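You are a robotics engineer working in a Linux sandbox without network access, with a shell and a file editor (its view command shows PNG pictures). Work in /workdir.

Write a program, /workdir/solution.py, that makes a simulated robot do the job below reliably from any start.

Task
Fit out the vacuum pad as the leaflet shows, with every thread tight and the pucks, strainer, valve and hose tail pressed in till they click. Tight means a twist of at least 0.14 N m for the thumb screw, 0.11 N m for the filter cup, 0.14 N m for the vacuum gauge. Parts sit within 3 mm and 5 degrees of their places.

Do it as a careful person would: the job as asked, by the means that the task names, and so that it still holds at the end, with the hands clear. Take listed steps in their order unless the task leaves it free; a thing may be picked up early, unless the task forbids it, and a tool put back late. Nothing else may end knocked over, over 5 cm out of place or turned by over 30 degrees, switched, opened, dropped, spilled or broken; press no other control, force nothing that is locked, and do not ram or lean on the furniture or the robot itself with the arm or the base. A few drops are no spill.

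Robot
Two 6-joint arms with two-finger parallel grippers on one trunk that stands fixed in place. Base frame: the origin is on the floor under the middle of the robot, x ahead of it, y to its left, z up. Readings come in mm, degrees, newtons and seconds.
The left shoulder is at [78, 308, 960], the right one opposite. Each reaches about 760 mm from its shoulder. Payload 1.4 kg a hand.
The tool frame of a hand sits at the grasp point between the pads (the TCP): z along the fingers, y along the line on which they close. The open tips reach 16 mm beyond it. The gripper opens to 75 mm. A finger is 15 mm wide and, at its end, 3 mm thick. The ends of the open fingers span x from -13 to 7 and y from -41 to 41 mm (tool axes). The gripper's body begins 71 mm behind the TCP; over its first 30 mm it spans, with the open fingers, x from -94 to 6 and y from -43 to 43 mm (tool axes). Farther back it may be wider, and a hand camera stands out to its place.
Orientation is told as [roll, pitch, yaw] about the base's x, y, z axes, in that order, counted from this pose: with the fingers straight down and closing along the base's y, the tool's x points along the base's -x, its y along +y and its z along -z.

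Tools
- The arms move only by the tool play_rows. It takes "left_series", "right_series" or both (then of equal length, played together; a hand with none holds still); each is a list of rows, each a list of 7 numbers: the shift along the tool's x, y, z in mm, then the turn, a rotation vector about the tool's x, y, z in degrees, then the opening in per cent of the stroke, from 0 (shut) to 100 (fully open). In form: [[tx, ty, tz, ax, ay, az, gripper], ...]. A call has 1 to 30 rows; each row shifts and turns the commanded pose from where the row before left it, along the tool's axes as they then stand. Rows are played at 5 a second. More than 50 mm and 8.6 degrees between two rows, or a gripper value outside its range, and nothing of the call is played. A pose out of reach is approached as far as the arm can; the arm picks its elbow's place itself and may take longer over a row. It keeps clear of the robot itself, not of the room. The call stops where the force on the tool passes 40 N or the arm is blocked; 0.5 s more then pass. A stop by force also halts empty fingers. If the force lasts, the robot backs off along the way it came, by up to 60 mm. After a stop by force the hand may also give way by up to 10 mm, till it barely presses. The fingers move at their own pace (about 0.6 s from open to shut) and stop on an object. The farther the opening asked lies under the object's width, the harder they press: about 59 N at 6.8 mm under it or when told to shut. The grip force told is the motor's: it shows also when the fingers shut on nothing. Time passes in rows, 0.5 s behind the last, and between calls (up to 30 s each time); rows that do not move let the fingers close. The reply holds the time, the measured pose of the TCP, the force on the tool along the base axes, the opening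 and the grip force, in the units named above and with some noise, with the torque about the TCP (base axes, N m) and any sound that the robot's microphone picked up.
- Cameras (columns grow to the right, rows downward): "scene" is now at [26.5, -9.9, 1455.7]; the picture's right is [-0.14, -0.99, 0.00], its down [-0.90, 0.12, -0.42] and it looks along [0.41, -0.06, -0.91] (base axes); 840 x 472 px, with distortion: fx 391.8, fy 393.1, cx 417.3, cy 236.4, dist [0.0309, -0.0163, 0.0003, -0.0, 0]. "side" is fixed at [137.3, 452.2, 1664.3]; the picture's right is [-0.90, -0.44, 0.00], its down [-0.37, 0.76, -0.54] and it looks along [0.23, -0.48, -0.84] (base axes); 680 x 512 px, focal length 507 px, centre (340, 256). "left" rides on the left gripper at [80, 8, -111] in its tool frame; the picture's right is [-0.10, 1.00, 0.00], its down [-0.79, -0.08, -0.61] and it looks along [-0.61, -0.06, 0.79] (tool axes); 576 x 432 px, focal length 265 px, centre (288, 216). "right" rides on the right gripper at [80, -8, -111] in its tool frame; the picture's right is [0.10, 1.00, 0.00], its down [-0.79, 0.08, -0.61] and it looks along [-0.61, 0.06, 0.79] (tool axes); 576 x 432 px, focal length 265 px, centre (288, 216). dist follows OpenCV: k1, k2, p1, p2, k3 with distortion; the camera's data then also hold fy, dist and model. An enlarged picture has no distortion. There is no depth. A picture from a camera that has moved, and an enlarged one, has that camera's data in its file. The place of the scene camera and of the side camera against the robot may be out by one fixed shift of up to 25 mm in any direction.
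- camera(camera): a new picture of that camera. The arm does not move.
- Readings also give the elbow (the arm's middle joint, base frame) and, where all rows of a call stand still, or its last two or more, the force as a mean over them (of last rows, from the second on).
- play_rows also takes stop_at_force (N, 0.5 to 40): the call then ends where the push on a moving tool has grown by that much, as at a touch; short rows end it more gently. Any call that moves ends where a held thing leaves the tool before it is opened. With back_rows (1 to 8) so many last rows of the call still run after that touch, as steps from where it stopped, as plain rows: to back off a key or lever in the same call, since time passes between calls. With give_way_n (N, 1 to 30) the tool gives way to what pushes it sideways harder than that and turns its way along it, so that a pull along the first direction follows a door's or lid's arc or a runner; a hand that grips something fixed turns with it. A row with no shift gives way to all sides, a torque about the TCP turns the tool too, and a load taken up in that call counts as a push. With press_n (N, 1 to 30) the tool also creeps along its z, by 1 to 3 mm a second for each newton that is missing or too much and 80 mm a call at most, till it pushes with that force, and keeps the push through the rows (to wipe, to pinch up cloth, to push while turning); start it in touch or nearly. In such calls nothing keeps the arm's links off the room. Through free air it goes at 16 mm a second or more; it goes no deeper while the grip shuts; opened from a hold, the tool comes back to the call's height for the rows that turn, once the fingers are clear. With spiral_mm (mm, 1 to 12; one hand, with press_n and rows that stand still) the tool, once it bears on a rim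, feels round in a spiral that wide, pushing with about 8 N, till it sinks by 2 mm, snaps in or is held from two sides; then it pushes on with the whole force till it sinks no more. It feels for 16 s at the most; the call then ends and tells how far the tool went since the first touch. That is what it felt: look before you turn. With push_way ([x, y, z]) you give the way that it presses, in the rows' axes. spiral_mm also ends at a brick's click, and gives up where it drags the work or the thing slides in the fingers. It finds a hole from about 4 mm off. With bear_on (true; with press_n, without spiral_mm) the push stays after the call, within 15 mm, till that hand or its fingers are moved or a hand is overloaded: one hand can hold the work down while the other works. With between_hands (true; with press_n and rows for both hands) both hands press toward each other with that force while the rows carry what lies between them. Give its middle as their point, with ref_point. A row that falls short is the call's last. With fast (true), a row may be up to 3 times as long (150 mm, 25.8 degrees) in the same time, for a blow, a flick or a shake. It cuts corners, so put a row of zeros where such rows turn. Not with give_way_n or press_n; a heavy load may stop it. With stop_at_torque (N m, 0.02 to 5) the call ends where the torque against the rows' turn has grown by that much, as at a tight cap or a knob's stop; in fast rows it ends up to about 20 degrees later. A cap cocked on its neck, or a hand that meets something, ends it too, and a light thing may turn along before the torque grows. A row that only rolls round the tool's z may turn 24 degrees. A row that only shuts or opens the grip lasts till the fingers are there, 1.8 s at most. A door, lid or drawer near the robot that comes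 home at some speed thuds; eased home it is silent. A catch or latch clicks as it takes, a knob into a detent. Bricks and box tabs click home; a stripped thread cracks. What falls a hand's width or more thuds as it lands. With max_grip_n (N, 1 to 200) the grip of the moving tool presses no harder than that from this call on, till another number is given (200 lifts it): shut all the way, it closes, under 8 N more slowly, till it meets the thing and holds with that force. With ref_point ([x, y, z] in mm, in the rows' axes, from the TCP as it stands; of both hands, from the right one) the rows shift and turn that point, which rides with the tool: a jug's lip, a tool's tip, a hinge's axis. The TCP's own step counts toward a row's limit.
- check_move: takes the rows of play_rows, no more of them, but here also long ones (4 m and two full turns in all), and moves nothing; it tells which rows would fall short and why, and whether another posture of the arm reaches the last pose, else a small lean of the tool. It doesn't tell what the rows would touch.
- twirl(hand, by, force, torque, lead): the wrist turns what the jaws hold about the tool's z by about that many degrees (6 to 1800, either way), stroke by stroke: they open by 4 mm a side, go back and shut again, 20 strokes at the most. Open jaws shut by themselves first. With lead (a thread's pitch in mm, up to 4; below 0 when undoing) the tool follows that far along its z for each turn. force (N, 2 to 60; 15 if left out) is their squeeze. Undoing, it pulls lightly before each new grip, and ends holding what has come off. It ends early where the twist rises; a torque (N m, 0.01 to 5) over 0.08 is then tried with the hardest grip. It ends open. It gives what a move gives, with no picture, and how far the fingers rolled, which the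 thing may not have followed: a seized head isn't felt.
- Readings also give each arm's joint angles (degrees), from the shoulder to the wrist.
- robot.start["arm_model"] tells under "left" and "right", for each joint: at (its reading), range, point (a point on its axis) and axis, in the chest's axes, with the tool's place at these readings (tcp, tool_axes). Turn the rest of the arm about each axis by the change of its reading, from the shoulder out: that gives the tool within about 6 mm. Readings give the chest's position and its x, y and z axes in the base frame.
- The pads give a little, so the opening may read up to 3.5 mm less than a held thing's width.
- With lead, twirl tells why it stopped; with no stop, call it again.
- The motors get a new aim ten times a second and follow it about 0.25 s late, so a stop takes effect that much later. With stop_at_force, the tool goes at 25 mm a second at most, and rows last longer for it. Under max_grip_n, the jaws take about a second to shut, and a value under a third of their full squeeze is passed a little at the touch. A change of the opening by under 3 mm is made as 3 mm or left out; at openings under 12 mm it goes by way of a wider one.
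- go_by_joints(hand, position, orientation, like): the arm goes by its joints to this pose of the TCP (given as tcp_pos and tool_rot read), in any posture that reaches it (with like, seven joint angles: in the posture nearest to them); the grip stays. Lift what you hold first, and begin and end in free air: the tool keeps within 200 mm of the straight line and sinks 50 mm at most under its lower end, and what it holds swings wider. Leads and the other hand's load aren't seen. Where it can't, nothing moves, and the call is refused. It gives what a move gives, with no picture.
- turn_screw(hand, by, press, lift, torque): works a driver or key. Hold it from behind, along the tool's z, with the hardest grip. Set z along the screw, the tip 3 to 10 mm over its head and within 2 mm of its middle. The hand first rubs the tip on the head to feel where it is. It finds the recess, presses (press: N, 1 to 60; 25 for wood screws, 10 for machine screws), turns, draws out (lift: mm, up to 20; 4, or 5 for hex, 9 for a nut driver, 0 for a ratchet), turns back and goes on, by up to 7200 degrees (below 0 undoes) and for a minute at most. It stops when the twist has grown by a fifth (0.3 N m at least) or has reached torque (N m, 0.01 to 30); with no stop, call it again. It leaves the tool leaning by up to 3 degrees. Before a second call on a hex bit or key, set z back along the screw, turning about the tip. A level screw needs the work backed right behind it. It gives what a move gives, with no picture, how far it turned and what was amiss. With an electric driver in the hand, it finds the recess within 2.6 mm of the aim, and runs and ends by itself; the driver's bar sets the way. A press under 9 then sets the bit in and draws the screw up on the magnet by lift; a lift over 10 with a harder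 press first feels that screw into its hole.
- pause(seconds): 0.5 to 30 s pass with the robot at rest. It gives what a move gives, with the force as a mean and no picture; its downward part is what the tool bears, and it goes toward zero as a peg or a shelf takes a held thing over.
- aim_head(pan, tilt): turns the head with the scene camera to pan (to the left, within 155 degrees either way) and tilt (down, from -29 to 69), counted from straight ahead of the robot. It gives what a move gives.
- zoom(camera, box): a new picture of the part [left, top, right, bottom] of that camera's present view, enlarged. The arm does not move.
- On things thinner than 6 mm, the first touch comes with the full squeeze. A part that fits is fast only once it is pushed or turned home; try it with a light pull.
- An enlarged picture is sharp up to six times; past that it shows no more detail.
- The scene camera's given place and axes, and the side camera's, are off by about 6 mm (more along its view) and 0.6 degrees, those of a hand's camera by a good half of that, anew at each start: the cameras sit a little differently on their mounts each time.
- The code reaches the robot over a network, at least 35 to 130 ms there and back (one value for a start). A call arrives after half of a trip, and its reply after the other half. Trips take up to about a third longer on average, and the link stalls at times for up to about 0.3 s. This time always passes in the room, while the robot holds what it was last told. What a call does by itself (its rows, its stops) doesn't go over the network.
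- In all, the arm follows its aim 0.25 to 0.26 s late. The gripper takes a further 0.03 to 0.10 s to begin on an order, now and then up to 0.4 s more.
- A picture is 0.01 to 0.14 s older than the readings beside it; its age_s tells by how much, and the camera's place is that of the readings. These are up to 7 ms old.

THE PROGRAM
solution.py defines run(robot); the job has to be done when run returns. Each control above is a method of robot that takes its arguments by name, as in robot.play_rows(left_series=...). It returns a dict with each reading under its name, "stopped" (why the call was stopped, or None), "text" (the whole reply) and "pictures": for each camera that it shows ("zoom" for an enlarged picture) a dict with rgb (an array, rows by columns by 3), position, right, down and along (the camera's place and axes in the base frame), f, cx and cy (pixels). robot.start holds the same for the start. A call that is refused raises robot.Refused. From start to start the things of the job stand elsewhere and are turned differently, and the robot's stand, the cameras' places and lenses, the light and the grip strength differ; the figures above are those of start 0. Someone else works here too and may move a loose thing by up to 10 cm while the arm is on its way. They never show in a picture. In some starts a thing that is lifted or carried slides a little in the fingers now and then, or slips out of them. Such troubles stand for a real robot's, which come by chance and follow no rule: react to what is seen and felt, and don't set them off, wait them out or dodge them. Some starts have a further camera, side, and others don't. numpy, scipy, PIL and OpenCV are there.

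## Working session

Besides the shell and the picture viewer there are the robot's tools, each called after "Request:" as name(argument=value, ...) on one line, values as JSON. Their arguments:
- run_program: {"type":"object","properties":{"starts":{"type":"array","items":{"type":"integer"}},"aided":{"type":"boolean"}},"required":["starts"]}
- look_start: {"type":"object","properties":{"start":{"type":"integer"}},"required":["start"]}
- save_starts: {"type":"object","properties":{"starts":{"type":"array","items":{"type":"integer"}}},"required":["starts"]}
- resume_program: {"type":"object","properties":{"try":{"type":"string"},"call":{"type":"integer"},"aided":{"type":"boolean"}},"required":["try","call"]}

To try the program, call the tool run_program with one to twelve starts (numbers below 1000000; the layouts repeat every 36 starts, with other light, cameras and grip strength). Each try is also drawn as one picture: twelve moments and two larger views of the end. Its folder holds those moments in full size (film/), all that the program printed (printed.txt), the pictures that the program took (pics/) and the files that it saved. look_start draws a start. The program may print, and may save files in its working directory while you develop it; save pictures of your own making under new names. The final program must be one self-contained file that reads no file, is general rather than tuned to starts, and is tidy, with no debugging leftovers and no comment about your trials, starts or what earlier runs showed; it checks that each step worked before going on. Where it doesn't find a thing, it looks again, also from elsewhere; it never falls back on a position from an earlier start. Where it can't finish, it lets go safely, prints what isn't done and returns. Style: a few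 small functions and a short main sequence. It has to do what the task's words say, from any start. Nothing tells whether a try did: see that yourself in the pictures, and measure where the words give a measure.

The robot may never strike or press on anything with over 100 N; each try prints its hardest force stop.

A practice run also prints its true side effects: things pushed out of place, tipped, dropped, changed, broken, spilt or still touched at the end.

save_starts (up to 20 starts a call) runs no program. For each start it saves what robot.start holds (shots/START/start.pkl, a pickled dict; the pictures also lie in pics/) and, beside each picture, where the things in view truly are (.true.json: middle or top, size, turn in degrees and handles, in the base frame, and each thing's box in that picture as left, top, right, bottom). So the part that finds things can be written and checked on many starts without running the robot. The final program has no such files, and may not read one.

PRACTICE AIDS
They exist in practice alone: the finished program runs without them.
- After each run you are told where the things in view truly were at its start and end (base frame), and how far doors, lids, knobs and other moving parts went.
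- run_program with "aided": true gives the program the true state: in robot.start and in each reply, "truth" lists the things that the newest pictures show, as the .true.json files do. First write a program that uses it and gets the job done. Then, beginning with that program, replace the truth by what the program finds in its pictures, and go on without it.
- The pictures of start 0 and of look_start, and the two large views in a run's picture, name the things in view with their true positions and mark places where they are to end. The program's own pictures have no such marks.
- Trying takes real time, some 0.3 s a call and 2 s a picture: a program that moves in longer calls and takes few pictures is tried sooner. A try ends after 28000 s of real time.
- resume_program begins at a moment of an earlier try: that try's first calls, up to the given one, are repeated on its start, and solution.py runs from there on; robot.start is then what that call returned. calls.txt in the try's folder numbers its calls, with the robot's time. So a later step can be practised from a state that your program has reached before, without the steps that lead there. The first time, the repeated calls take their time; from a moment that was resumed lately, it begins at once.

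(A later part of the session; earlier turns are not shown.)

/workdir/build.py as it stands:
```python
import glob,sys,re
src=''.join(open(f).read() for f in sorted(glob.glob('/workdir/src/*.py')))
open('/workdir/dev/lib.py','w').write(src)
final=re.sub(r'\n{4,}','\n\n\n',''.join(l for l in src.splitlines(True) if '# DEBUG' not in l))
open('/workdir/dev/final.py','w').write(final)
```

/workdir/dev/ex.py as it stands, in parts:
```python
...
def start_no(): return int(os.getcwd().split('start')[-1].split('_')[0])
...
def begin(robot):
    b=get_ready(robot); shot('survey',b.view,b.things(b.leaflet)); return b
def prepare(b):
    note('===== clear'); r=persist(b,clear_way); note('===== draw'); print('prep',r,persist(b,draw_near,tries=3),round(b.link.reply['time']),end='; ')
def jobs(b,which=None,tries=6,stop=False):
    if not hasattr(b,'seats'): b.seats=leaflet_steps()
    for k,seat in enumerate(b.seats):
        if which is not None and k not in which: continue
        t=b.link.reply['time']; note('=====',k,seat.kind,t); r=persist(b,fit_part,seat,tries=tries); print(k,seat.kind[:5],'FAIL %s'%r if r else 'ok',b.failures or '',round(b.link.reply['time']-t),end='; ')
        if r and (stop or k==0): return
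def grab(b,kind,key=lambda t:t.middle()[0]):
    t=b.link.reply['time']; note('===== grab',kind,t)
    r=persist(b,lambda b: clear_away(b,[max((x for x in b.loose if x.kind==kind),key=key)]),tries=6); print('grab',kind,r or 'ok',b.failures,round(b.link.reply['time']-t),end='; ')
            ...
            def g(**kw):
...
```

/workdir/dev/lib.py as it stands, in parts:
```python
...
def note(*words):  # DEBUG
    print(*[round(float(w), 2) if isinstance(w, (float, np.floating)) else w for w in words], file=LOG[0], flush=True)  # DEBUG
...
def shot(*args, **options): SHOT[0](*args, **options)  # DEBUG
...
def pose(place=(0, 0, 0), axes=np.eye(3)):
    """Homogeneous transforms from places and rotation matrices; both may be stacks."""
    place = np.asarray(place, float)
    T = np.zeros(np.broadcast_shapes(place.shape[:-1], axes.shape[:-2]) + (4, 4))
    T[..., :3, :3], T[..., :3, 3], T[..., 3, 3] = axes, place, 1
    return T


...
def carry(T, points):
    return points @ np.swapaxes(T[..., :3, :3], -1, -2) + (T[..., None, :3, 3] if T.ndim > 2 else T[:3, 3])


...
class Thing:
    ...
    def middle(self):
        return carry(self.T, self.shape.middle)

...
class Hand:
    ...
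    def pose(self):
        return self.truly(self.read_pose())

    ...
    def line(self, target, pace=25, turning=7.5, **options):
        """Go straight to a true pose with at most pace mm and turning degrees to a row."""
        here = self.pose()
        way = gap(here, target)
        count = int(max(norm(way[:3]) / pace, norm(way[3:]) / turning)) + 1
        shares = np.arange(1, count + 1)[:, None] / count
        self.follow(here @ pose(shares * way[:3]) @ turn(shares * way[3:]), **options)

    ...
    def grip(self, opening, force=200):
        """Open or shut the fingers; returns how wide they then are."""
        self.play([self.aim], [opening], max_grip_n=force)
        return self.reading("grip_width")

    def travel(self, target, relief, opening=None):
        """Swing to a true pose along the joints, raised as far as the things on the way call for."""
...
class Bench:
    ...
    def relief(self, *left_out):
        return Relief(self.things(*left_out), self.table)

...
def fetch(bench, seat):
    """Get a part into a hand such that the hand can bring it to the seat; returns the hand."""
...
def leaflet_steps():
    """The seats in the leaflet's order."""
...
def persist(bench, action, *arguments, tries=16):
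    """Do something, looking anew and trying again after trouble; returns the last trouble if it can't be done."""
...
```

Request:
run_program(starts=[36,37], aided=true)

```text
start 36: the program ran to its end; ended at 331 s after 241 calls; force stops 0; side effects: none; picture: runs/069_start36/film.png
truly, at the start (base frame, mm): vacuum pad middle [489.0, -85.0, 758.0], turned -89.0 degrees; long seal strip middle [510.0, 280.0, 764.0], turned -90.0 degrees; long seal strip middle [510.0, 236.0, 764.0], turned -90.0 degrees; short seal strip middle [510.0, 192.0, 764.0], turned -90.0 degrees; short seal strip middle [510.0, 148.0, 764.0], turned -90.0 degrees; wooden fence middle [510.0, 100.0, 770.0], turned 0.0 degrees; manifold block middle [566.0, -417.0, 778.0], turned -113.0 degrees; filter cartridge middle [479.0, -241.0, 752.0], turned -74.0 degrees; thumb screw middle [370.0, -400.0, 767.0], turned -90.0 degrees; thumb screw middle [351.0, -518.0, 748.0], turned -82.0 degrees; bronze strainer middle [353.0, -214.0, 748.0], turned -6.0 degrees; support puck middle [349.0, 369.0, 748.0], turned 54.0 degrees; support puck middle [370.0, 215.0, 757.0], turned -90.0 degrees; support puck middle [328.0, 183.0, 748.0], turned 171.0 degrees; support puck middle [370.0, 115.0, 757.0], turned -90.0 degrees; filter cup middle [423.0, -342.0, 778.0], turned 87.0 degrees
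truly, at the end (base frame, mm): vacuum pad middle [399.0, -83.0, 758.0], turned -88.0 degrees; long seal strip middle [510.0, 280.0, 764.0], turned -90.0 degrees; long seal strip middle [510.0, 236.0, 764.0], turned -90.0 degrees; short seal strip middle [510.0, 192.0, 764.0], turned -90.0 degrees; short seal strip middle [510.0, 148.0, 764.0], turned -90.0 degrees; wooden fence middle [510.0, 100.0, 770.0], turned 0.0 degrees; manifold block middle [386.0, -145.0, 780.0], turned -88.0 degrees; filter cartridge middle [358.0, -144.0, 802.0], turned -43.0 degrees; thumb screw middle [370.0, -400.0, 767.0], turned -90.0 degrees; thumb screw middle [351.0, -518.0, 748.0], turned -82.0 degrees; bronze strainer middle [413.0, -424.0, 766.0], turned -28.0 degrees; support puck middle [349.0, 369.0, 748.0], turned 54.0 degrees; support puck middle [370.0, 215.0, 757.0], turned -90.0 degrees; support puck middle [328.0, 183.0, 748.0], turned 171.0 degrees; support puck middle [370.0, 115.0, 757.0], turned -90.0 degrees; filter cup middle [496.0, -324.0, 778.0], turned 94.0 degrees
prep None None 175; 0 manif ok  43; grab gauge ok 0 56; 13 cartr ok  58; cpu 79

start 37: the program ran to its end; ended at 1582 s after 1103 calls; force stops 0; side effects: vp manifold on the floor; vp filter on the floor; vp cup on the floor; picture: runs/069_start37/film.png
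truly, at the start (base frame, mm): vacuum pad middle [530.0, 110.0, 758.0], turned -90.0 degrees; long seal strip middle [560.0, 480.0, 764.0], turned -90.0 degrees; long seal strip middle [560.0, 436.0, 764.0], turned -90.0 degrees; short seal strip middle [503.0, 408.0, 764.0], turned -94.0 degrees; short seal strip middle [428.0, 266.0, 746.0], turned 92.0 degrees; wooden fence middle [560.0, 300.0, 770.0], turned 0.0 degrees; manifold block middle [560.0, -211.0, 778.0], turned -90.0 degrees; filter cartridge middle [453.0, -142.0, 770.0], turned 97.0 degrees; thumb screw middle [420.0, -200.0, 767.0], turned -90.0 degrees; thumb screw middle [504.0, -321.0, 748.0], turned -82.0 degrees; bronze strainer middle [420.0, -145.0, 758.0], turned -90.0 degrees; support puck middle [397.0, 529.0, 748.0], turned -126.0 degrees; support puck middle [420.0, 465.0, 757.0], turned -179.0 degrees; support puck middle [353.0, 455.0, 748.0], turned 41.0 degrees; support puck middle [569.0, 533.0, 748.0], turned 101.0 degrees; filter cup middle [542.0, -112.0, 778.0], turned 75.0 degrees
truly, at the end (base frame, mm): vacuum pad middle [395.0, 121.0, 757.0], turned -92.0 degrees; long seal strip middle [560.0, 480.0, 764.0], turned -90.0 degrees; long seal strip middle [560.0, 436.0, 764.0], turned -90.0 degrees; short seal strip middle [503.0, 408.0, 764.0], turned -94.0 degrees; short seal strip middle [428.0, 266.0, 746.0], turned 92.0 degrees; wooden fence middle [560.0, 300.0, 770.0], turned 0.0 degrees; manifold block middle [96.0, -752.0, 20.0], turned -159.0 degrees; filter cartridge middle [87.0, -725.0, 42.0], turned -94.0 degrees; thumb screw middle [426.0, -197.0, 767.0], turned -90.0 degrees; thumb screw middle [504.0, -321.0, 748.0], turned -82.0 degrees; bronze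 strainer middle [425.0, -142.0, 758.0], turned -90.0 degrees; support puck middle [397.0, 529.0, 748.0], turned -126.0 degrees; support puck middle [420.0, 465.0, 757.0], turned -179.0 degrees; support puck middle [353.0, 455.0, 748.0], turned 41.0 degrees; support puck middle [569.0, 533.0, 748.0], turned 101.0 degrees; filter cup middle [87.0, -725.0, 44.0], turned 38.0 degrees
prep None None 184; 0 manif ok  52; Trying again, as the fingers missed the cartridge
Trying again, as the cartridge is not where it was
Trying again, as the cartridge had to be shoved
13 cartr ok 3 206; Trying again, as the cup is not where it was
Trying again, as stopped in row 1 (right hand): the held thing left the tool; the commanded pose is now the measured one
Trying again, as the cup is not on its seat
Trying again, as the cup is stuck
Trying again, as the cup is stuck
Trying again, as the cup does not get tight
Trying again, as the cup is not where it was
Trying again, as the fingers missed the cup
Trying again, as the cup had to be shoved
Trying again, as the fingers missed the cup
Trying again, as the cup is not where it was
Trying again, as the fingers missed the cup
Trying again, as the cup had to be shoved
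Trying again, as the cup had to be shoved
Trying again, as the cup is not where it was
Trying again, as the fingers missed the cup
14 cup FAIL the fingers missed the cup 15 1140; cpu 443
```

```bash
cd /workdir; cp dev/final.py solution.py; L=runs/069_start37/log.txt; awk '/===== 13/{p=1} p' $L | grep -E "=====|TROUBLE|STOPPED|found|seen|measure|take |grip|stroke|sank|down|lifted|heard|set down" | cut -c1-170 | head -90
```

```text
===== 13 cartridge 235.8
 seen cartridge 0.75 7.91 [-15.7   5.9   0. ] 90.01
take cartridge left 31.07 9.97 tilt 15.0 24.0 40.0
 seen cartridge 0.74 5.66 [ 0.3 -4.1  0. ] 90.09
 grip 0.0 [ 0.5  1.2 -0.  -0.2  0.1  0. ]
TROUBLE the fingers missed the cartridge 273.5
found fence 0.54 [543.4 292.4  29.7] 0.39
found long strip 0.68 [543.3 473.3  24.4] 0.71
found screw 0.46 [ 404.5 -208.5   27.1] 0.11
found strainer 0.59 [ 404.2 -153.4   18.3] 0.18
found cartridge 0.6 [489.9 447.6  26.9] 89.97
 seen cartridge 0.63 7.91 [-3.8 -1.   5.3] 112.93
take cartridge left 23.96 5.31 tilt 2.93 18.0 34.0
 seen cartridge 0.53 5.66 [1.5 4.8 0. ] 112.93
TROUBLE the cartridge is not where it was 314.7
found fence 0.55 [543.4 292.5  29.7] 0.4
found long strip 0.68 [543.3 473.3  24.4] 0.64
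found screw 0.46 [ 404.5 -208.5   27.1] 0.08
found strainer 0.58 [ 404.2 -153.4   18.3] 0.18
found cartridge 0.56 [451.4 -74.9  27. ] 92.14
 seen cartridge 0.57 8.4 [-5.9  3.2  0. ] 90.0
TROUBLE the cartridge had to be shoved 359.1
found fence 0.55 [543.4 292.4  29.8] 0.38
found long strip 0.68 [543.3 473.3  24.4] 0.69
found screw 0.46 [ 404.5 -208.5   27.1] 0.15
found strainer 0.59 [ 404.2 -153.4   18.3] 0.19
found cartridge 0.55 [511.8 447.7  26.8] 89.98
found cup 0.45 [615.1 -79.7  35.4] 89.89
found cartridge 0.72 [ 436.1 -148.6   29.9] 0.61
 seen cartridge 0.81 10.37 [ 0.5 -0.5  0.1] 0.03
take cartridge right 2.77 2.18 tilt 0.03 18.0 34.0
 seen cartridge 0.77 10.36 [-0.7 -1.3 -0. ] 0.15
 grip 16.8 [-0.8 -0.3 -0.7 -0.1 -0.   0. ]
 lifted 11.21 [-2.0, -0.7, -0.7]
  sank [ 1.1 -0.3  2.5  0.  -0.  -0.1] 0.2
  down [ 0.7 -2.  -1.5 -0.5  0.3 -0.1] 0.7
measure cartridge 0.79 [-0.2 -0.4 -0.5 -0.3 -0.4  0. ]
   #21 measure
===== 14 cup 441.8
 seen cup 0.43 16.31 [  1.3 -13.6   0.3] 90.0
TROUBLE the cup is not where it was 457.6
found fence 0.56 [543.4 292.4  29.8] 0.39
found long strip 0.68 [543.3 473.3  24.4] 0.65
found screw 0.46 [ 404.5 -208.5   27.1] 0.13
found strainer 0.61 [ 404.2 -153.4   18.3] 0.16
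found cup 0.45 [615.1 -79.7  35.4] 89.91
found cup 0.61 [ 524.9 -119.9   38.3] 0.25
 seen cup 0.75 25.41 [ 1.5 -0.1 -0.3] 0.09
take cup right 3.89 2.97 tilt 9.92 36.0 52.0
 seen cup 0.77 26.48 [-0.1 -2.1 -0.1] 0.79
 grip 34.7 [ 0.5 -0.3 -0.1 -0.2  0.  -0.2]
 lifted 6.91 [-0.4, 0.8, -1.9]
  sank [ 1.4 -0.3 22.1  0.2 -0.4 -0. ] 0.1
  down [ 1.2 -0.5  4.3  0.4 -0.2 -0.1] 3.0
measure cup 0.75 [ 0.   0.7  5.2 -0.  -0.2  0. ]
   #28 measure
measure cup 0.65 [ 0.5 -0.1  6.  -0.5  0.1 -0. ]
   #29 measure
strokes right 21 1 tilt 0.45
  stroke 544.2 20 35.0 [-1.  -0.1  1.7  0.3 -0.5 -0.2] 0.03 0
  stroke 557.8 20 34.7 [-2.1 -0.1  3.   0.2 -0.3 -0.4] 0.02 0
  stroke 570.7 20 35.2 [-1.6 -0.7  2.1  0.2 -0.3 -0.3] 0.04 0
  stroke 584.4 20 35.0 [ 0.1  0.2  3.7  0.4 -0.2 -0.6] 0.03 0
  stroke 597.7 20 35.0 [ 2.5  1.5  5.   0.   0.1 -1.2] 0.05 0
  stroke 607.4 10 35.2 [ 2.8  7.   3.2 -0.6  1.  -2.2] 0.32 1
  stroke 613.1 2 34.7 [-3.9  3.2  3.  -0.9 -0.4 -2.9] 0.39 2
STOPPED play_rows 618.9 stopped in row 1 (right hand): the held thing left the tool; the commanded pose is now the measured one
SHORT [] 1 ['fit_part', 'screw_home', 'twist', 'stroke', 'follow']
TROUBLE stopped in row 1 (right hand): the held thing left the tool; the commanded pose is now the measured one 618.9
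found fence 0.54 [543.6 292.5  29.5] 0.36
found long strip 0.69 [543.3 473.3  24.4] 0.65
found screw 0.46 [ 404.5 -208.5   27.1] 0.09
found strainer 0.61 [ 404.2 -153.4   18.3] 0.13
measure cup 0.35 [-0.6  0.4  6.2 -0.2  0.1 -0. ]
   #32 measure
measure cup 0.39 [-0.6  0.4  0.4 -0.  -0.   0. ]
   #34 measure
TROUBLE the cup is not on its seat 645.2
 seen cup 0.72 22.0 [-11.3   2.2  -6. ] 0.27
take cup left 2.09 1.7 tilt 0.27 36.0 52.0
 seen cup 0.71 22.78 [-1.7 -1.1 -0.2] 0.8
 grip 35.2 [ 0.7  1.1  0.2  0.1  0.1 -0.1]
 lifted 3.06 [-0.1, 0.6, -6.3]
TROUBLE the cup is stuck 665.9
found fence 0.55 [543.5 292.5  29.5] 0.36
found long strip 0.69 [543.3 473.3  24.4] 0.68
found screw 0.46 [ 404.5 -208.5   27.1] 0.08
found strainer 0.6 [ 404.2 -153.4   18.3] 0.14
 seen cup 0.65 21.65 [-1.4  1.   0.7] 0.23
take cup right 2.76 2.16 tilt 0.23 36.0 52.0
```

```bash
cd /workdir; cat > solution.py <<'E'
import sys; sys.path.insert(0,'/workdir/dev')
from ex import *
def drop(b,kind):
    hand=fetch(b,leaflet_steps()[0]); g=next(t for t in b.loose if t.kind==kind)
    top=carry(g.T,g.shape.corners)[:,2].max(); low=carry(hand.held.T,hand.held.shape.corners)[:,2].min()
    target=pose((g.middle()-hand.held.middle())*[1,1,0]+(top+12-low)*Z)@hand.pose()
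    hand.travel(pose(15*Z)@target,b.relief()); hand.line(target); hand.grip(70); note('dropped on',kind,g.middle()); b.upset=True
@safe
def run(robot):
    b=begin(robot); prepare(b); kind='gauge' if start_no()==36 else 'valve'
    persist(b,drop,kind,tries=2); jobs(b,[0],tries=16); grab(b,kind)
E
```

```text
(no output)
```

Request:
run_program(starts=[36,34], aided=true)

```text
start 36: the program ran to its end; ended at 404 s after 280 calls; force stops 0; side effects: none; picture: runs/070_start36/film.png
truly, at the start (base frame, mm): vacuum pad middle [489.0, -85.0, 758.0], turned -89.0 degrees; long seal strip middle [510.0, 280.0, 764.0], turned -90.0 degrees; long seal strip middle [510.0, 236.0, 764.0], turned -90.0 degrees; short seal strip middle [510.0, 192.0, 764.0], turned -90.0 degrees; short seal strip middle [510.0, 148.0, 764.0], turned -90.0 degrees; wooden fence middle [510.0, 100.0, 770.0], turned 0.0 degrees; manifold block middle [566.0, -417.0, 778.0], turned -113.0 degrees; filter cartridge middle [479.0, -241.0, 752.0], turned -74.0 degrees; thumb screw middle [370.0, -400.0, 767.0], turned -90.0 degrees; thumb screw middle [351.0, -518.0, 748.0], turned -82.0 degrees; bronze strainer middle [353.0, -214.0, 748.0], turned -6.0 degrees; support puck middle [349.0, 369.0, 748.0], turned 54.0 degrees; support puck middle [370.0, 215.0, 757.0], turned -90.0 degrees; support puck middle [328.0, 183.0, 748.0], turned 171.0 degrees; support puck middle [370.0, 115.0, 757.0], turned -90.0 degrees; filter cup middle [423.0, -342.0, 778.0], turned 87.0 degrees
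truly, at the end (base frame, mm): vacuum pad middle [400.0, -83.0, 758.0], turned -88.0 degrees; long seal strip middle [510.0, 280.0, 764.0], turned -90.0 degrees; long seal strip middle [510.0, 236.0, 764.0], turned -90.0 degrees; short seal strip middle [510.0, 192.0, 764.0], turned -90.0 degrees; short seal strip middle [510.0, 148.0, 764.0], turned -90.0 degrees; wooden fence middle [510.0, 100.0, 770.0], turned 0.0 degrees; manifold block middle [389.0, -146.0, 780.0], turned -88.0 degrees; filter cartridge middle [479.0, -241.0, 752.0], turned -74.0 degrees; thumb screw middle [370.0, -400.0, 767.0], turned -90.0 degrees; thumb screw middle [351.0, -518.0, 748.0], turned -82.0 degrees; bronze strainer middle [412.0, -418.0, 766.0], turned -52.0 degrees; support puck middle [349.0, 369.0, 748.0], turned 54.0 degrees; support puck middle [370.0, 215.0, 757.0], turned -90.0 degrees; support puck middle [328.0, 183.0, 748.0], turned 171.0 degrees; support puck middle [370.0, 115.0, 757.0], turned -90.0 degrees; filter cup middle [423.0, -342.0, 778.0], turned 87.0 degrees
prep None None 168; Trying again, as the gauge is not where it was
0 manif ok 1 108; Trying again, as the gauge is not where it was
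grab gauge ok 1 97; cpu 137

start 34: the program ran to its end; ended at 345 s after 247 calls; force stops 0; side effects: none; picture: runs/070_start34/film.png
truly, at the start (base frame, mm): vacuum pad middle [438.0, -90.0, 758.0], turned -93.0 degrees; long seal strip middle [460.0, 280.0, 764.0], turned -90.0 degrees; long seal strip middle [460.0, 236.0, 764.0], turned -90.0 degrees; short seal strip middle [460.0, 192.0, 764.0], turned -90.0 degrees; short seal strip middle [460.0, 148.0, 764.0], turned -90.0 degrees; wooden fence middle [460.0, 100.0, 770.0], turned 0.0 degrees; manifold block middle [466.0, -457.0, 778.0], turned 142.0 degrees; filter cartridge middle [457.0, -336.0, 770.0], turned 128.0 degrees; thumb screw middle [320.0, -400.0, 767.0], turned -90.0 degrees; thumb screw middle [293.0, -530.0, 748.0], turned -99.0 degrees; bronze strainer middle [320.0, -345.0, 758.0], turned -90.0 degrees; support puck middle [418.0, 332.0, 748.0], turned 128.0 degrees; support puck middle [302.0, 342.0, 748.0], turned 64.0 degrees; support puck middle [258.0, 166.0, 748.0], turned -119.0 degrees; support puck middle [277.0, 128.0, 748.0], turned -161.0 degrees; filter cup middle [472.0, -290.0, 778.0], turned -90.0 degrees
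truly, at the end (base frame, mm): vacuum pad middle [390.0, -88.0, 758.0], turned -92.0 degrees; long seal strip middle [460.0, 280.0, 764.0], turned -90.0 degrees; long seal strip middle [460.0, 236.0, 764.0], turned -90.0 degrees; short seal strip middle [460.0, 192.0, 764.0], turned -90.0 degrees; short seal strip middle [460.0, 148.0, 764.0], turned -90.0 degrees; wooden fence middle [460.0, 100.0, 770.0], turned 0.0 degrees; manifold block middle [373.0, -149.0, 780.0], turned -92.0 degrees; filter cartridge middle [458.0, -338.0, 770.0], turned 130.0 degrees; thumb screw middle [320.0, -400.0, 767.0], turned -90.0 degrees; thumb screw middle [293.0, -530.0, 748.0], turned -99.0 degrees; bronze strainer middle [320.0, -345.0, 758.0], turned -90.0 degrees; support puck middle [418.0, 332.0, 748.0], turned 128.0 degrees; support puck middle [302.0, 342.0, 748.0], turned 64.0 degrees; support puck middle [258.0, 166.0, 748.0], turned -119.0 degrees; support puck middle [277.0, 128.0, 748.0], turned -161.0 degrees; filter cup middle [491.0, -287.0, 778.0], turned -99.0 degrees
prep None None 134; Trying again, as the right arm is at its limit
0 manif ok  61; grab valve ok 0 69; cpu 114
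```

```bash
cd /workdir; python3 build.py; cp dev/final.py solution.py; cp dev/final.py dev/final_071.py; rm -rf dev/src_071; cp -r src dev/src_071; python3 -m py_compile solution.py && grep -c "DEBUG\|note(\|shot(" solution.py
```

```text
0
```

Request:
run_program(starts=[38,39,40,41])

```text
start 38: the program ran to its end; ended at 1440 s after 1190 calls; force stops 0; side effects: none; picture: runs/071_start38/film.png
truly, at the start (base frame, mm): vacuum pad middle [471.0, -39.0, 758.0], turned -87.0 degrees; long seal strip middle [501.0, 367.0, 757.0], turned 104.0 degrees; long seal strip middle [493.0, 285.0, 764.0], turned 93.0 degrees; short seal strip middle [427.0, 195.0, 764.0], turned -1.0 degrees; short seal strip middle [510.0, 198.0, 764.0], turned -90.0 degrees; wooden fence middle [296.0, 325.0, 764.0], turned 83.0 degrees; manifold block middle [501.0, -380.0, 778.0], turned -180.0 degrees; filter cartridge middle [479.0, -223.0, 770.0], turned 38.0 degrees; thumb screw middle [370.0, -350.0, 767.0], turned -90.0 degrees; thumb screw middle [397.0, -480.0, 748.0], turned -106.0 degrees; bronze strainer middle [370.0, -295.0, 758.0], turned -90.0 degrees; support puck middle [383.0, 358.0, 757.0], turned 120.0 degrees; support puck middle [389.0, 417.0, 748.0], turned -27.0 degrees; support puck middle [328.0, 168.0, 748.0], turned -97.0 degrees; support puck middle [370.0, 165.0, 757.0], turned -90.0 degrees; filter cup middle [522.0, -240.0, 778.0], turned -90.0 degrees
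truly, at the end (base frame, mm): vacuum pad middle [470.0, -40.0, 758.0], turned -88.0 degrees; long seal strip middle [501.0, 367.0, 757.0], turned 103.0 degrees; long seal strip middle [493.0, 285.0, 764.0], turned 93.0 degrees; short seal strip middle [427.0, 195.0, 764.0], turned -1.0 degrees; short seal strip middle [510.0, 198.0, 764.0], turned -90.0 degrees; wooden fence middle [296.0, 325.0, 764.0], turned 83.0 degrees; manifold block middle [458.0, -102.0, 780.0], turned -88.0 degrees; filter cartridge middle [479.0, -223.0, 770.0], turned 38.0 degrees; thumb screw middle [500.0, -136.0, 775.0], turned -110.0 degrees; thumb screw middle [420.0, -139.0, 775.0], turned 87.0 degrees; bronze strainer middle [454.0, 8.0, 777.0], turned 137.0 degrees; support puck middle [415.0, 33.0, 777.0], turned -17.0 degrees; support puck middle [491.0, 36.0, 777.0], turned -112.0 degrees; support puck middle [417.0, -21.0, 777.0], turned -128.0 degrees; support puck middle [493.0, -18.0, 777.0], turned -72.0 degrees; filter cup middle [522.0, -240.0, 778.0], turned -90.0 degrees
Trying again, as there is no way to take the long strip
Trying again, as there is no way to take the long strip
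Trying again, as there is no way to take the long strip
Trying again, as there is no way to take the long strip
Trying again, as the long strip had to be shoved
Trying again, as there is no way to take the long strip
Trying again, as the long strip had to be shoved
Trying again, as the long strip had to be shoved
Trying again, as the puck is not where it was
Trying again, as there is no way to take the long strip
Trying again, as the long strip had to be shoved
Trying again, as there is no way to take the long strip
Trying again, as there is no way to take the long strip
Trying again, as there is no way to take the long strip
Trying again, as there is no way to take the long strip
Trying again, as the long strip had to be shoved
Trying again, as there is no way to take the long strip
Trying again, as the long strip had to be shoved
Trying again, as there is no way to take the long strip
Trying again, as there is no way to take the long strip
Trying again, as there is no way to take the long strip
Trying again, as there is no way to take the long strip
Trying again, as there is no way to take the long strip
Trying again, as there is no way to take the long strip
Trying again, as the long strip had to be shoved
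Not done, because the long strip had to be shoved: long strip, long strip, short strip, short strip, fence, cartridge, cup, gauge, hose tail, valve

start 39: the program ran to its end; ended at 2420 s after 1814 calls; force stops 0; side effects: none; picture: runs/071_start39/film.png
truly, at the start (base frame, mm): vacuum pad middle [530.0, -40.0, 758.0], turned -90.0 degrees; long seal strip middle [525.0, 346.0, 764.0], turned 77.0 degrees; long seal strip middle [560.0, 286.0, 764.0], turned -90.0 degrees; short seal strip middle [407.0, 143.0, 764.0], turned -114.0 degrees; short seal strip middle [560.0, 198.0, 764.0], turned -90.0 degrees; wooden fence middle [560.0, 150.0, 770.0], turned 0.0 degrees; manifold block middle [628.0, -371.0, 778.0], turned 178.0 degrees; filter cartridge middle [410.0, -192.0, 749.0], turned 0.0 degrees; thumb screw middle [420.0, -350.0, 767.0], turned -90.0 degrees; thumb screw middle [483.0, -472.0, 748.0], turned -58.0 degrees; bronze strainer middle [420.0, -295.0, 758.0], turned -90.0 degrees; support puck middle [348.0, 323.0, 748.0], turned -120.0 degrees; support puck middle [444.0, 398.0, 748.0], turned 166.0 degrees; support puck middle [420.0, 215.0, 757.0], turned -90.0 degrees; support puck middle [378.0, 260.0, 748.0], turned -24.0 degrees; filter cup middle [538.0, -213.0, 778.0], turned 31.0 degrees
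truly, at the end (base frame, mm): vacuum pad middle [407.0, -40.0, 758.0], turned -90.0 degrees; long seal strip middle [392.0, 69.0, 779.0], turned 90.0 degrees; long seal strip middle [394.0, -52.0, 779.0], turned -90.0 degrees; short seal strip middle [467.0, 9.0, 779.0], turned -180.0 degrees; short seal strip middle [318.0, 9.0, 779.0], turned -180.0 degrees; wooden fence middle [507.0, 9.0, 772.0], turned -89.0 degrees; manifold block middle [393.0, -101.0, 780.0], turned -90.0 degrees; filter cartridge middle [364.0, -101.0, 802.0], turned 57.0 degrees; thumb screw middle [434.0, -136.0, 775.0], turned 81.0 degrees; thumb screw middle [354.0, -137.0, 775.0], turned -124.0 degrees; bronze strainer middle [393.0, 8.0, 777.0], turned -60.0 degrees; support puck middle [355.0, -19.0, 777.0], turned 86.0 degrees; support puck middle [431.0, 35.0, 777.0], turned -44.0 degrees; support puck middle [431.0, -18.0, 777.0], turned -150.0 degrees; support puck middle [355.0, 35.0, 777.0], turned -167.0 degrees; filter cup middle [365.0, -100.0, 804.0], turned 51.0 degrees
Trying again, as the manifold had to be shoved
Trying again, as the puck does not find its hole
Trying again, as stopped in row 5 (left hand): the held thing left the tool; the commanded pose is now the measured one
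Trying again, as the fingers missed the gauge

start 40: the program ran to its end; ended at 2560 s after 1985 calls; force stops 0; side effects: none; picture: runs/071_start40/film.png
truly, at the start (base frame, mm): vacuum pad middle [430.0, -90.0, 758.0], turned -90.0 degrees; long seal strip middle [460.0, 280.0, 764.0], turned -90.0 degrees; long seal strip middle [430.0, 240.0, 764.0], turned 93.0 degrees; short seal strip middle [276.0, 302.0, 760.0], turned -130.0 degrees; short seal strip middle [473.0, 169.0, 764.0], turned 59.0 degrees; wooden fence middle [460.0, 100.0, 770.0], turned 0.0 degrees; manifold block middle [481.0, -510.0, 774.0], turned 3.0 degrees; filter cartridge middle [356.0, -343.0, 770.0], turned -14.0 degrees; thumb screw middle [320.0, -400.0, 767.0], turned -90.0 degrees; thumb screw middle [371.0, -507.0, 748.0], turned -179.0 degrees; bronze strainer middle [320.0, -345.0, 758.0], turned -90.0 degrees; support puck middle [392.0, 320.0, 747.0], turned 7.0 degrees; support puck middle [351.0, 365.0, 748.0], turned 92.0 degrees; support puck middle [279.0, 82.0, 748.0], turned -51.0 degrees; support puck middle [320.0, 115.0, 757.0], turned -90.0 degrees; filter cup middle [448.0, -327.0, 778.0], turned 145.0 degrees
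truly, at the end (base frame, mm): vacuum pad middle [365.0, -89.0, 758.0], turned -90.0 degrees; long seal strip middle [352.0, -102.0, 779.0], turned -90.0 degrees; long seal strip middle [351.0, 19.0, 779.0], turned 90.0 degrees; short seal strip middle [276.0, -42.0, 779.0], turned 0.0 degrees; short seal strip middle [426.0, -42.0, 779.0], turned 0.0 degrees; wooden fence middle [465.0, -41.0, 772.0], turned -89.0 degrees; manifold block middle [351.0, -151.0, 780.0], turned -90.0 degrees; filter cartridge middle [324.0, -150.0, 802.0], turned 46.0 degrees; thumb screw middle [392.0, -186.0, 775.0], turned 61.0 degrees; thumb screw middle [312.0, -186.0, 775.0], turned -92.0 degrees; bronze strainer middle [351.0, -41.0, 777.0], turned -60.0 degrees; support puck middle [313.0, -68.0, 777.0], turned -49.0 degrees; support puck middle [389.0, -14.0, 777.0], turned 2.0 degrees; support puck middle [313.0, -14.0, 777.0], turned -97.0 degrees; support puck middle [389.0, -68.0, 777.0], turned 99.0 degrees; filter cup middle [323.0, -150.0, 804.0], turned 25.0 degrees
Trying again, as stopped in row 1 (right hand): the held thing left the tool; the commanded pose is now the measured one
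Trying again, as the short strip does not go into the groove

start 41: the program ran to its end; ended at 2243 s after 1818 calls; force stops 0; side effects: none; picture: runs/071_start41/film.png
truly, at the start (base frame, mm): vacuum pad middle [430.0, 10.0, 758.0], turned -90.0 degrees; long seal strip middle [460.0, 380.0, 764.0], turned -90.0 degrees; long seal strip middle [460.0, 336.0, 764.0], turned -90.0 degrees; short seal strip middle [460.0, 292.0, 764.0], turned -90.0 degrees; short seal strip middle [460.0, 248.0, 764.0], turned -90.0 degrees; wooden fence middle [460.0, 200.0, 770.0], turned 0.0 degrees; manifold block middle [532.0, -321.0, 778.0], turned -169.0 degrees; filter cartridge middle [447.0, -249.0, 770.0], turned 173.0 degrees; thumb screw middle [320.0, -300.0, 767.0], turned -90.0 degrees; thumb screw middle [294.0, -446.0, 748.0], turned -73.0 degrees; bronze strainer middle [320.0, -245.0, 758.0], turned -90.0 degrees; support puck middle [300.0, 462.0, 748.0], turned -35.0 degrees; support puck middle [366.0, 456.0, 748.0], turned -148.0 degrees; support puck middle [270.0, 206.0, 748.0], turned 148.0 degrees; support puck middle [320.0, 215.0, 757.0], turned -90.0 degrees; filter cup middle [466.0, -163.0, 778.0], turned -81.0 degrees
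truly, at the end (base frame, mm): vacuum pad middle [385.0, 8.0, 758.0], turned -89.0 degrees; long seal strip middle [371.0, -5.0, 779.0], turned -89.0 degrees; long seal strip middle [371.0, 116.0, 779.0], turned -89.0 degrees; short seal strip middle [446.0, 56.0, 779.0], turned -179.0 degrees; short seal strip middle [295.0, 55.0, 779.0], turned -179.0 degrees; wooden fence middle [485.0, 57.0, 772.0], turned -89.0 degrees; manifold block middle [372.0, -54.0, 780.0], turned -89.0 degrees; filter cartridge middle [344.0, -54.0, 802.0], turned -155.0 degrees; thumb screw middle [412.0, -89.0, 775.0], turned -173.0 degrees; thumb screw middle [332.0, -90.0, 775.0], turned 107.0 degrees; bronze strainer middle [371.0, 56.0, 777.0], turned 45.0 degrees; support puck middle [409.0, 83.0, 777.0], turned -169.0 degrees; support puck middle [409.0, 29.0, 777.0], turned 63.0 degrees; support puck middle [333.0, 28.0, 777.0], turned 118.0 degrees; support puck middle [333.0, 82.0, 777.0], turned 164.0 degrees; filter cup middle [344.0, -53.0, 804.0], turned 130.0 degrees
Trying again, as the hose tail is not where it was
Trying again, as the hose tail had to be shoved
Trying again, as the hose tail had to be shoved
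Trying again, as no hose tail is to be seen
Trying again, as the hose tail had to be shoved
Trying again, as the fingers missed the hose tail
Trying again, as the hose tail had to be shoved
Trying again, as no hose tail is to be seen
```

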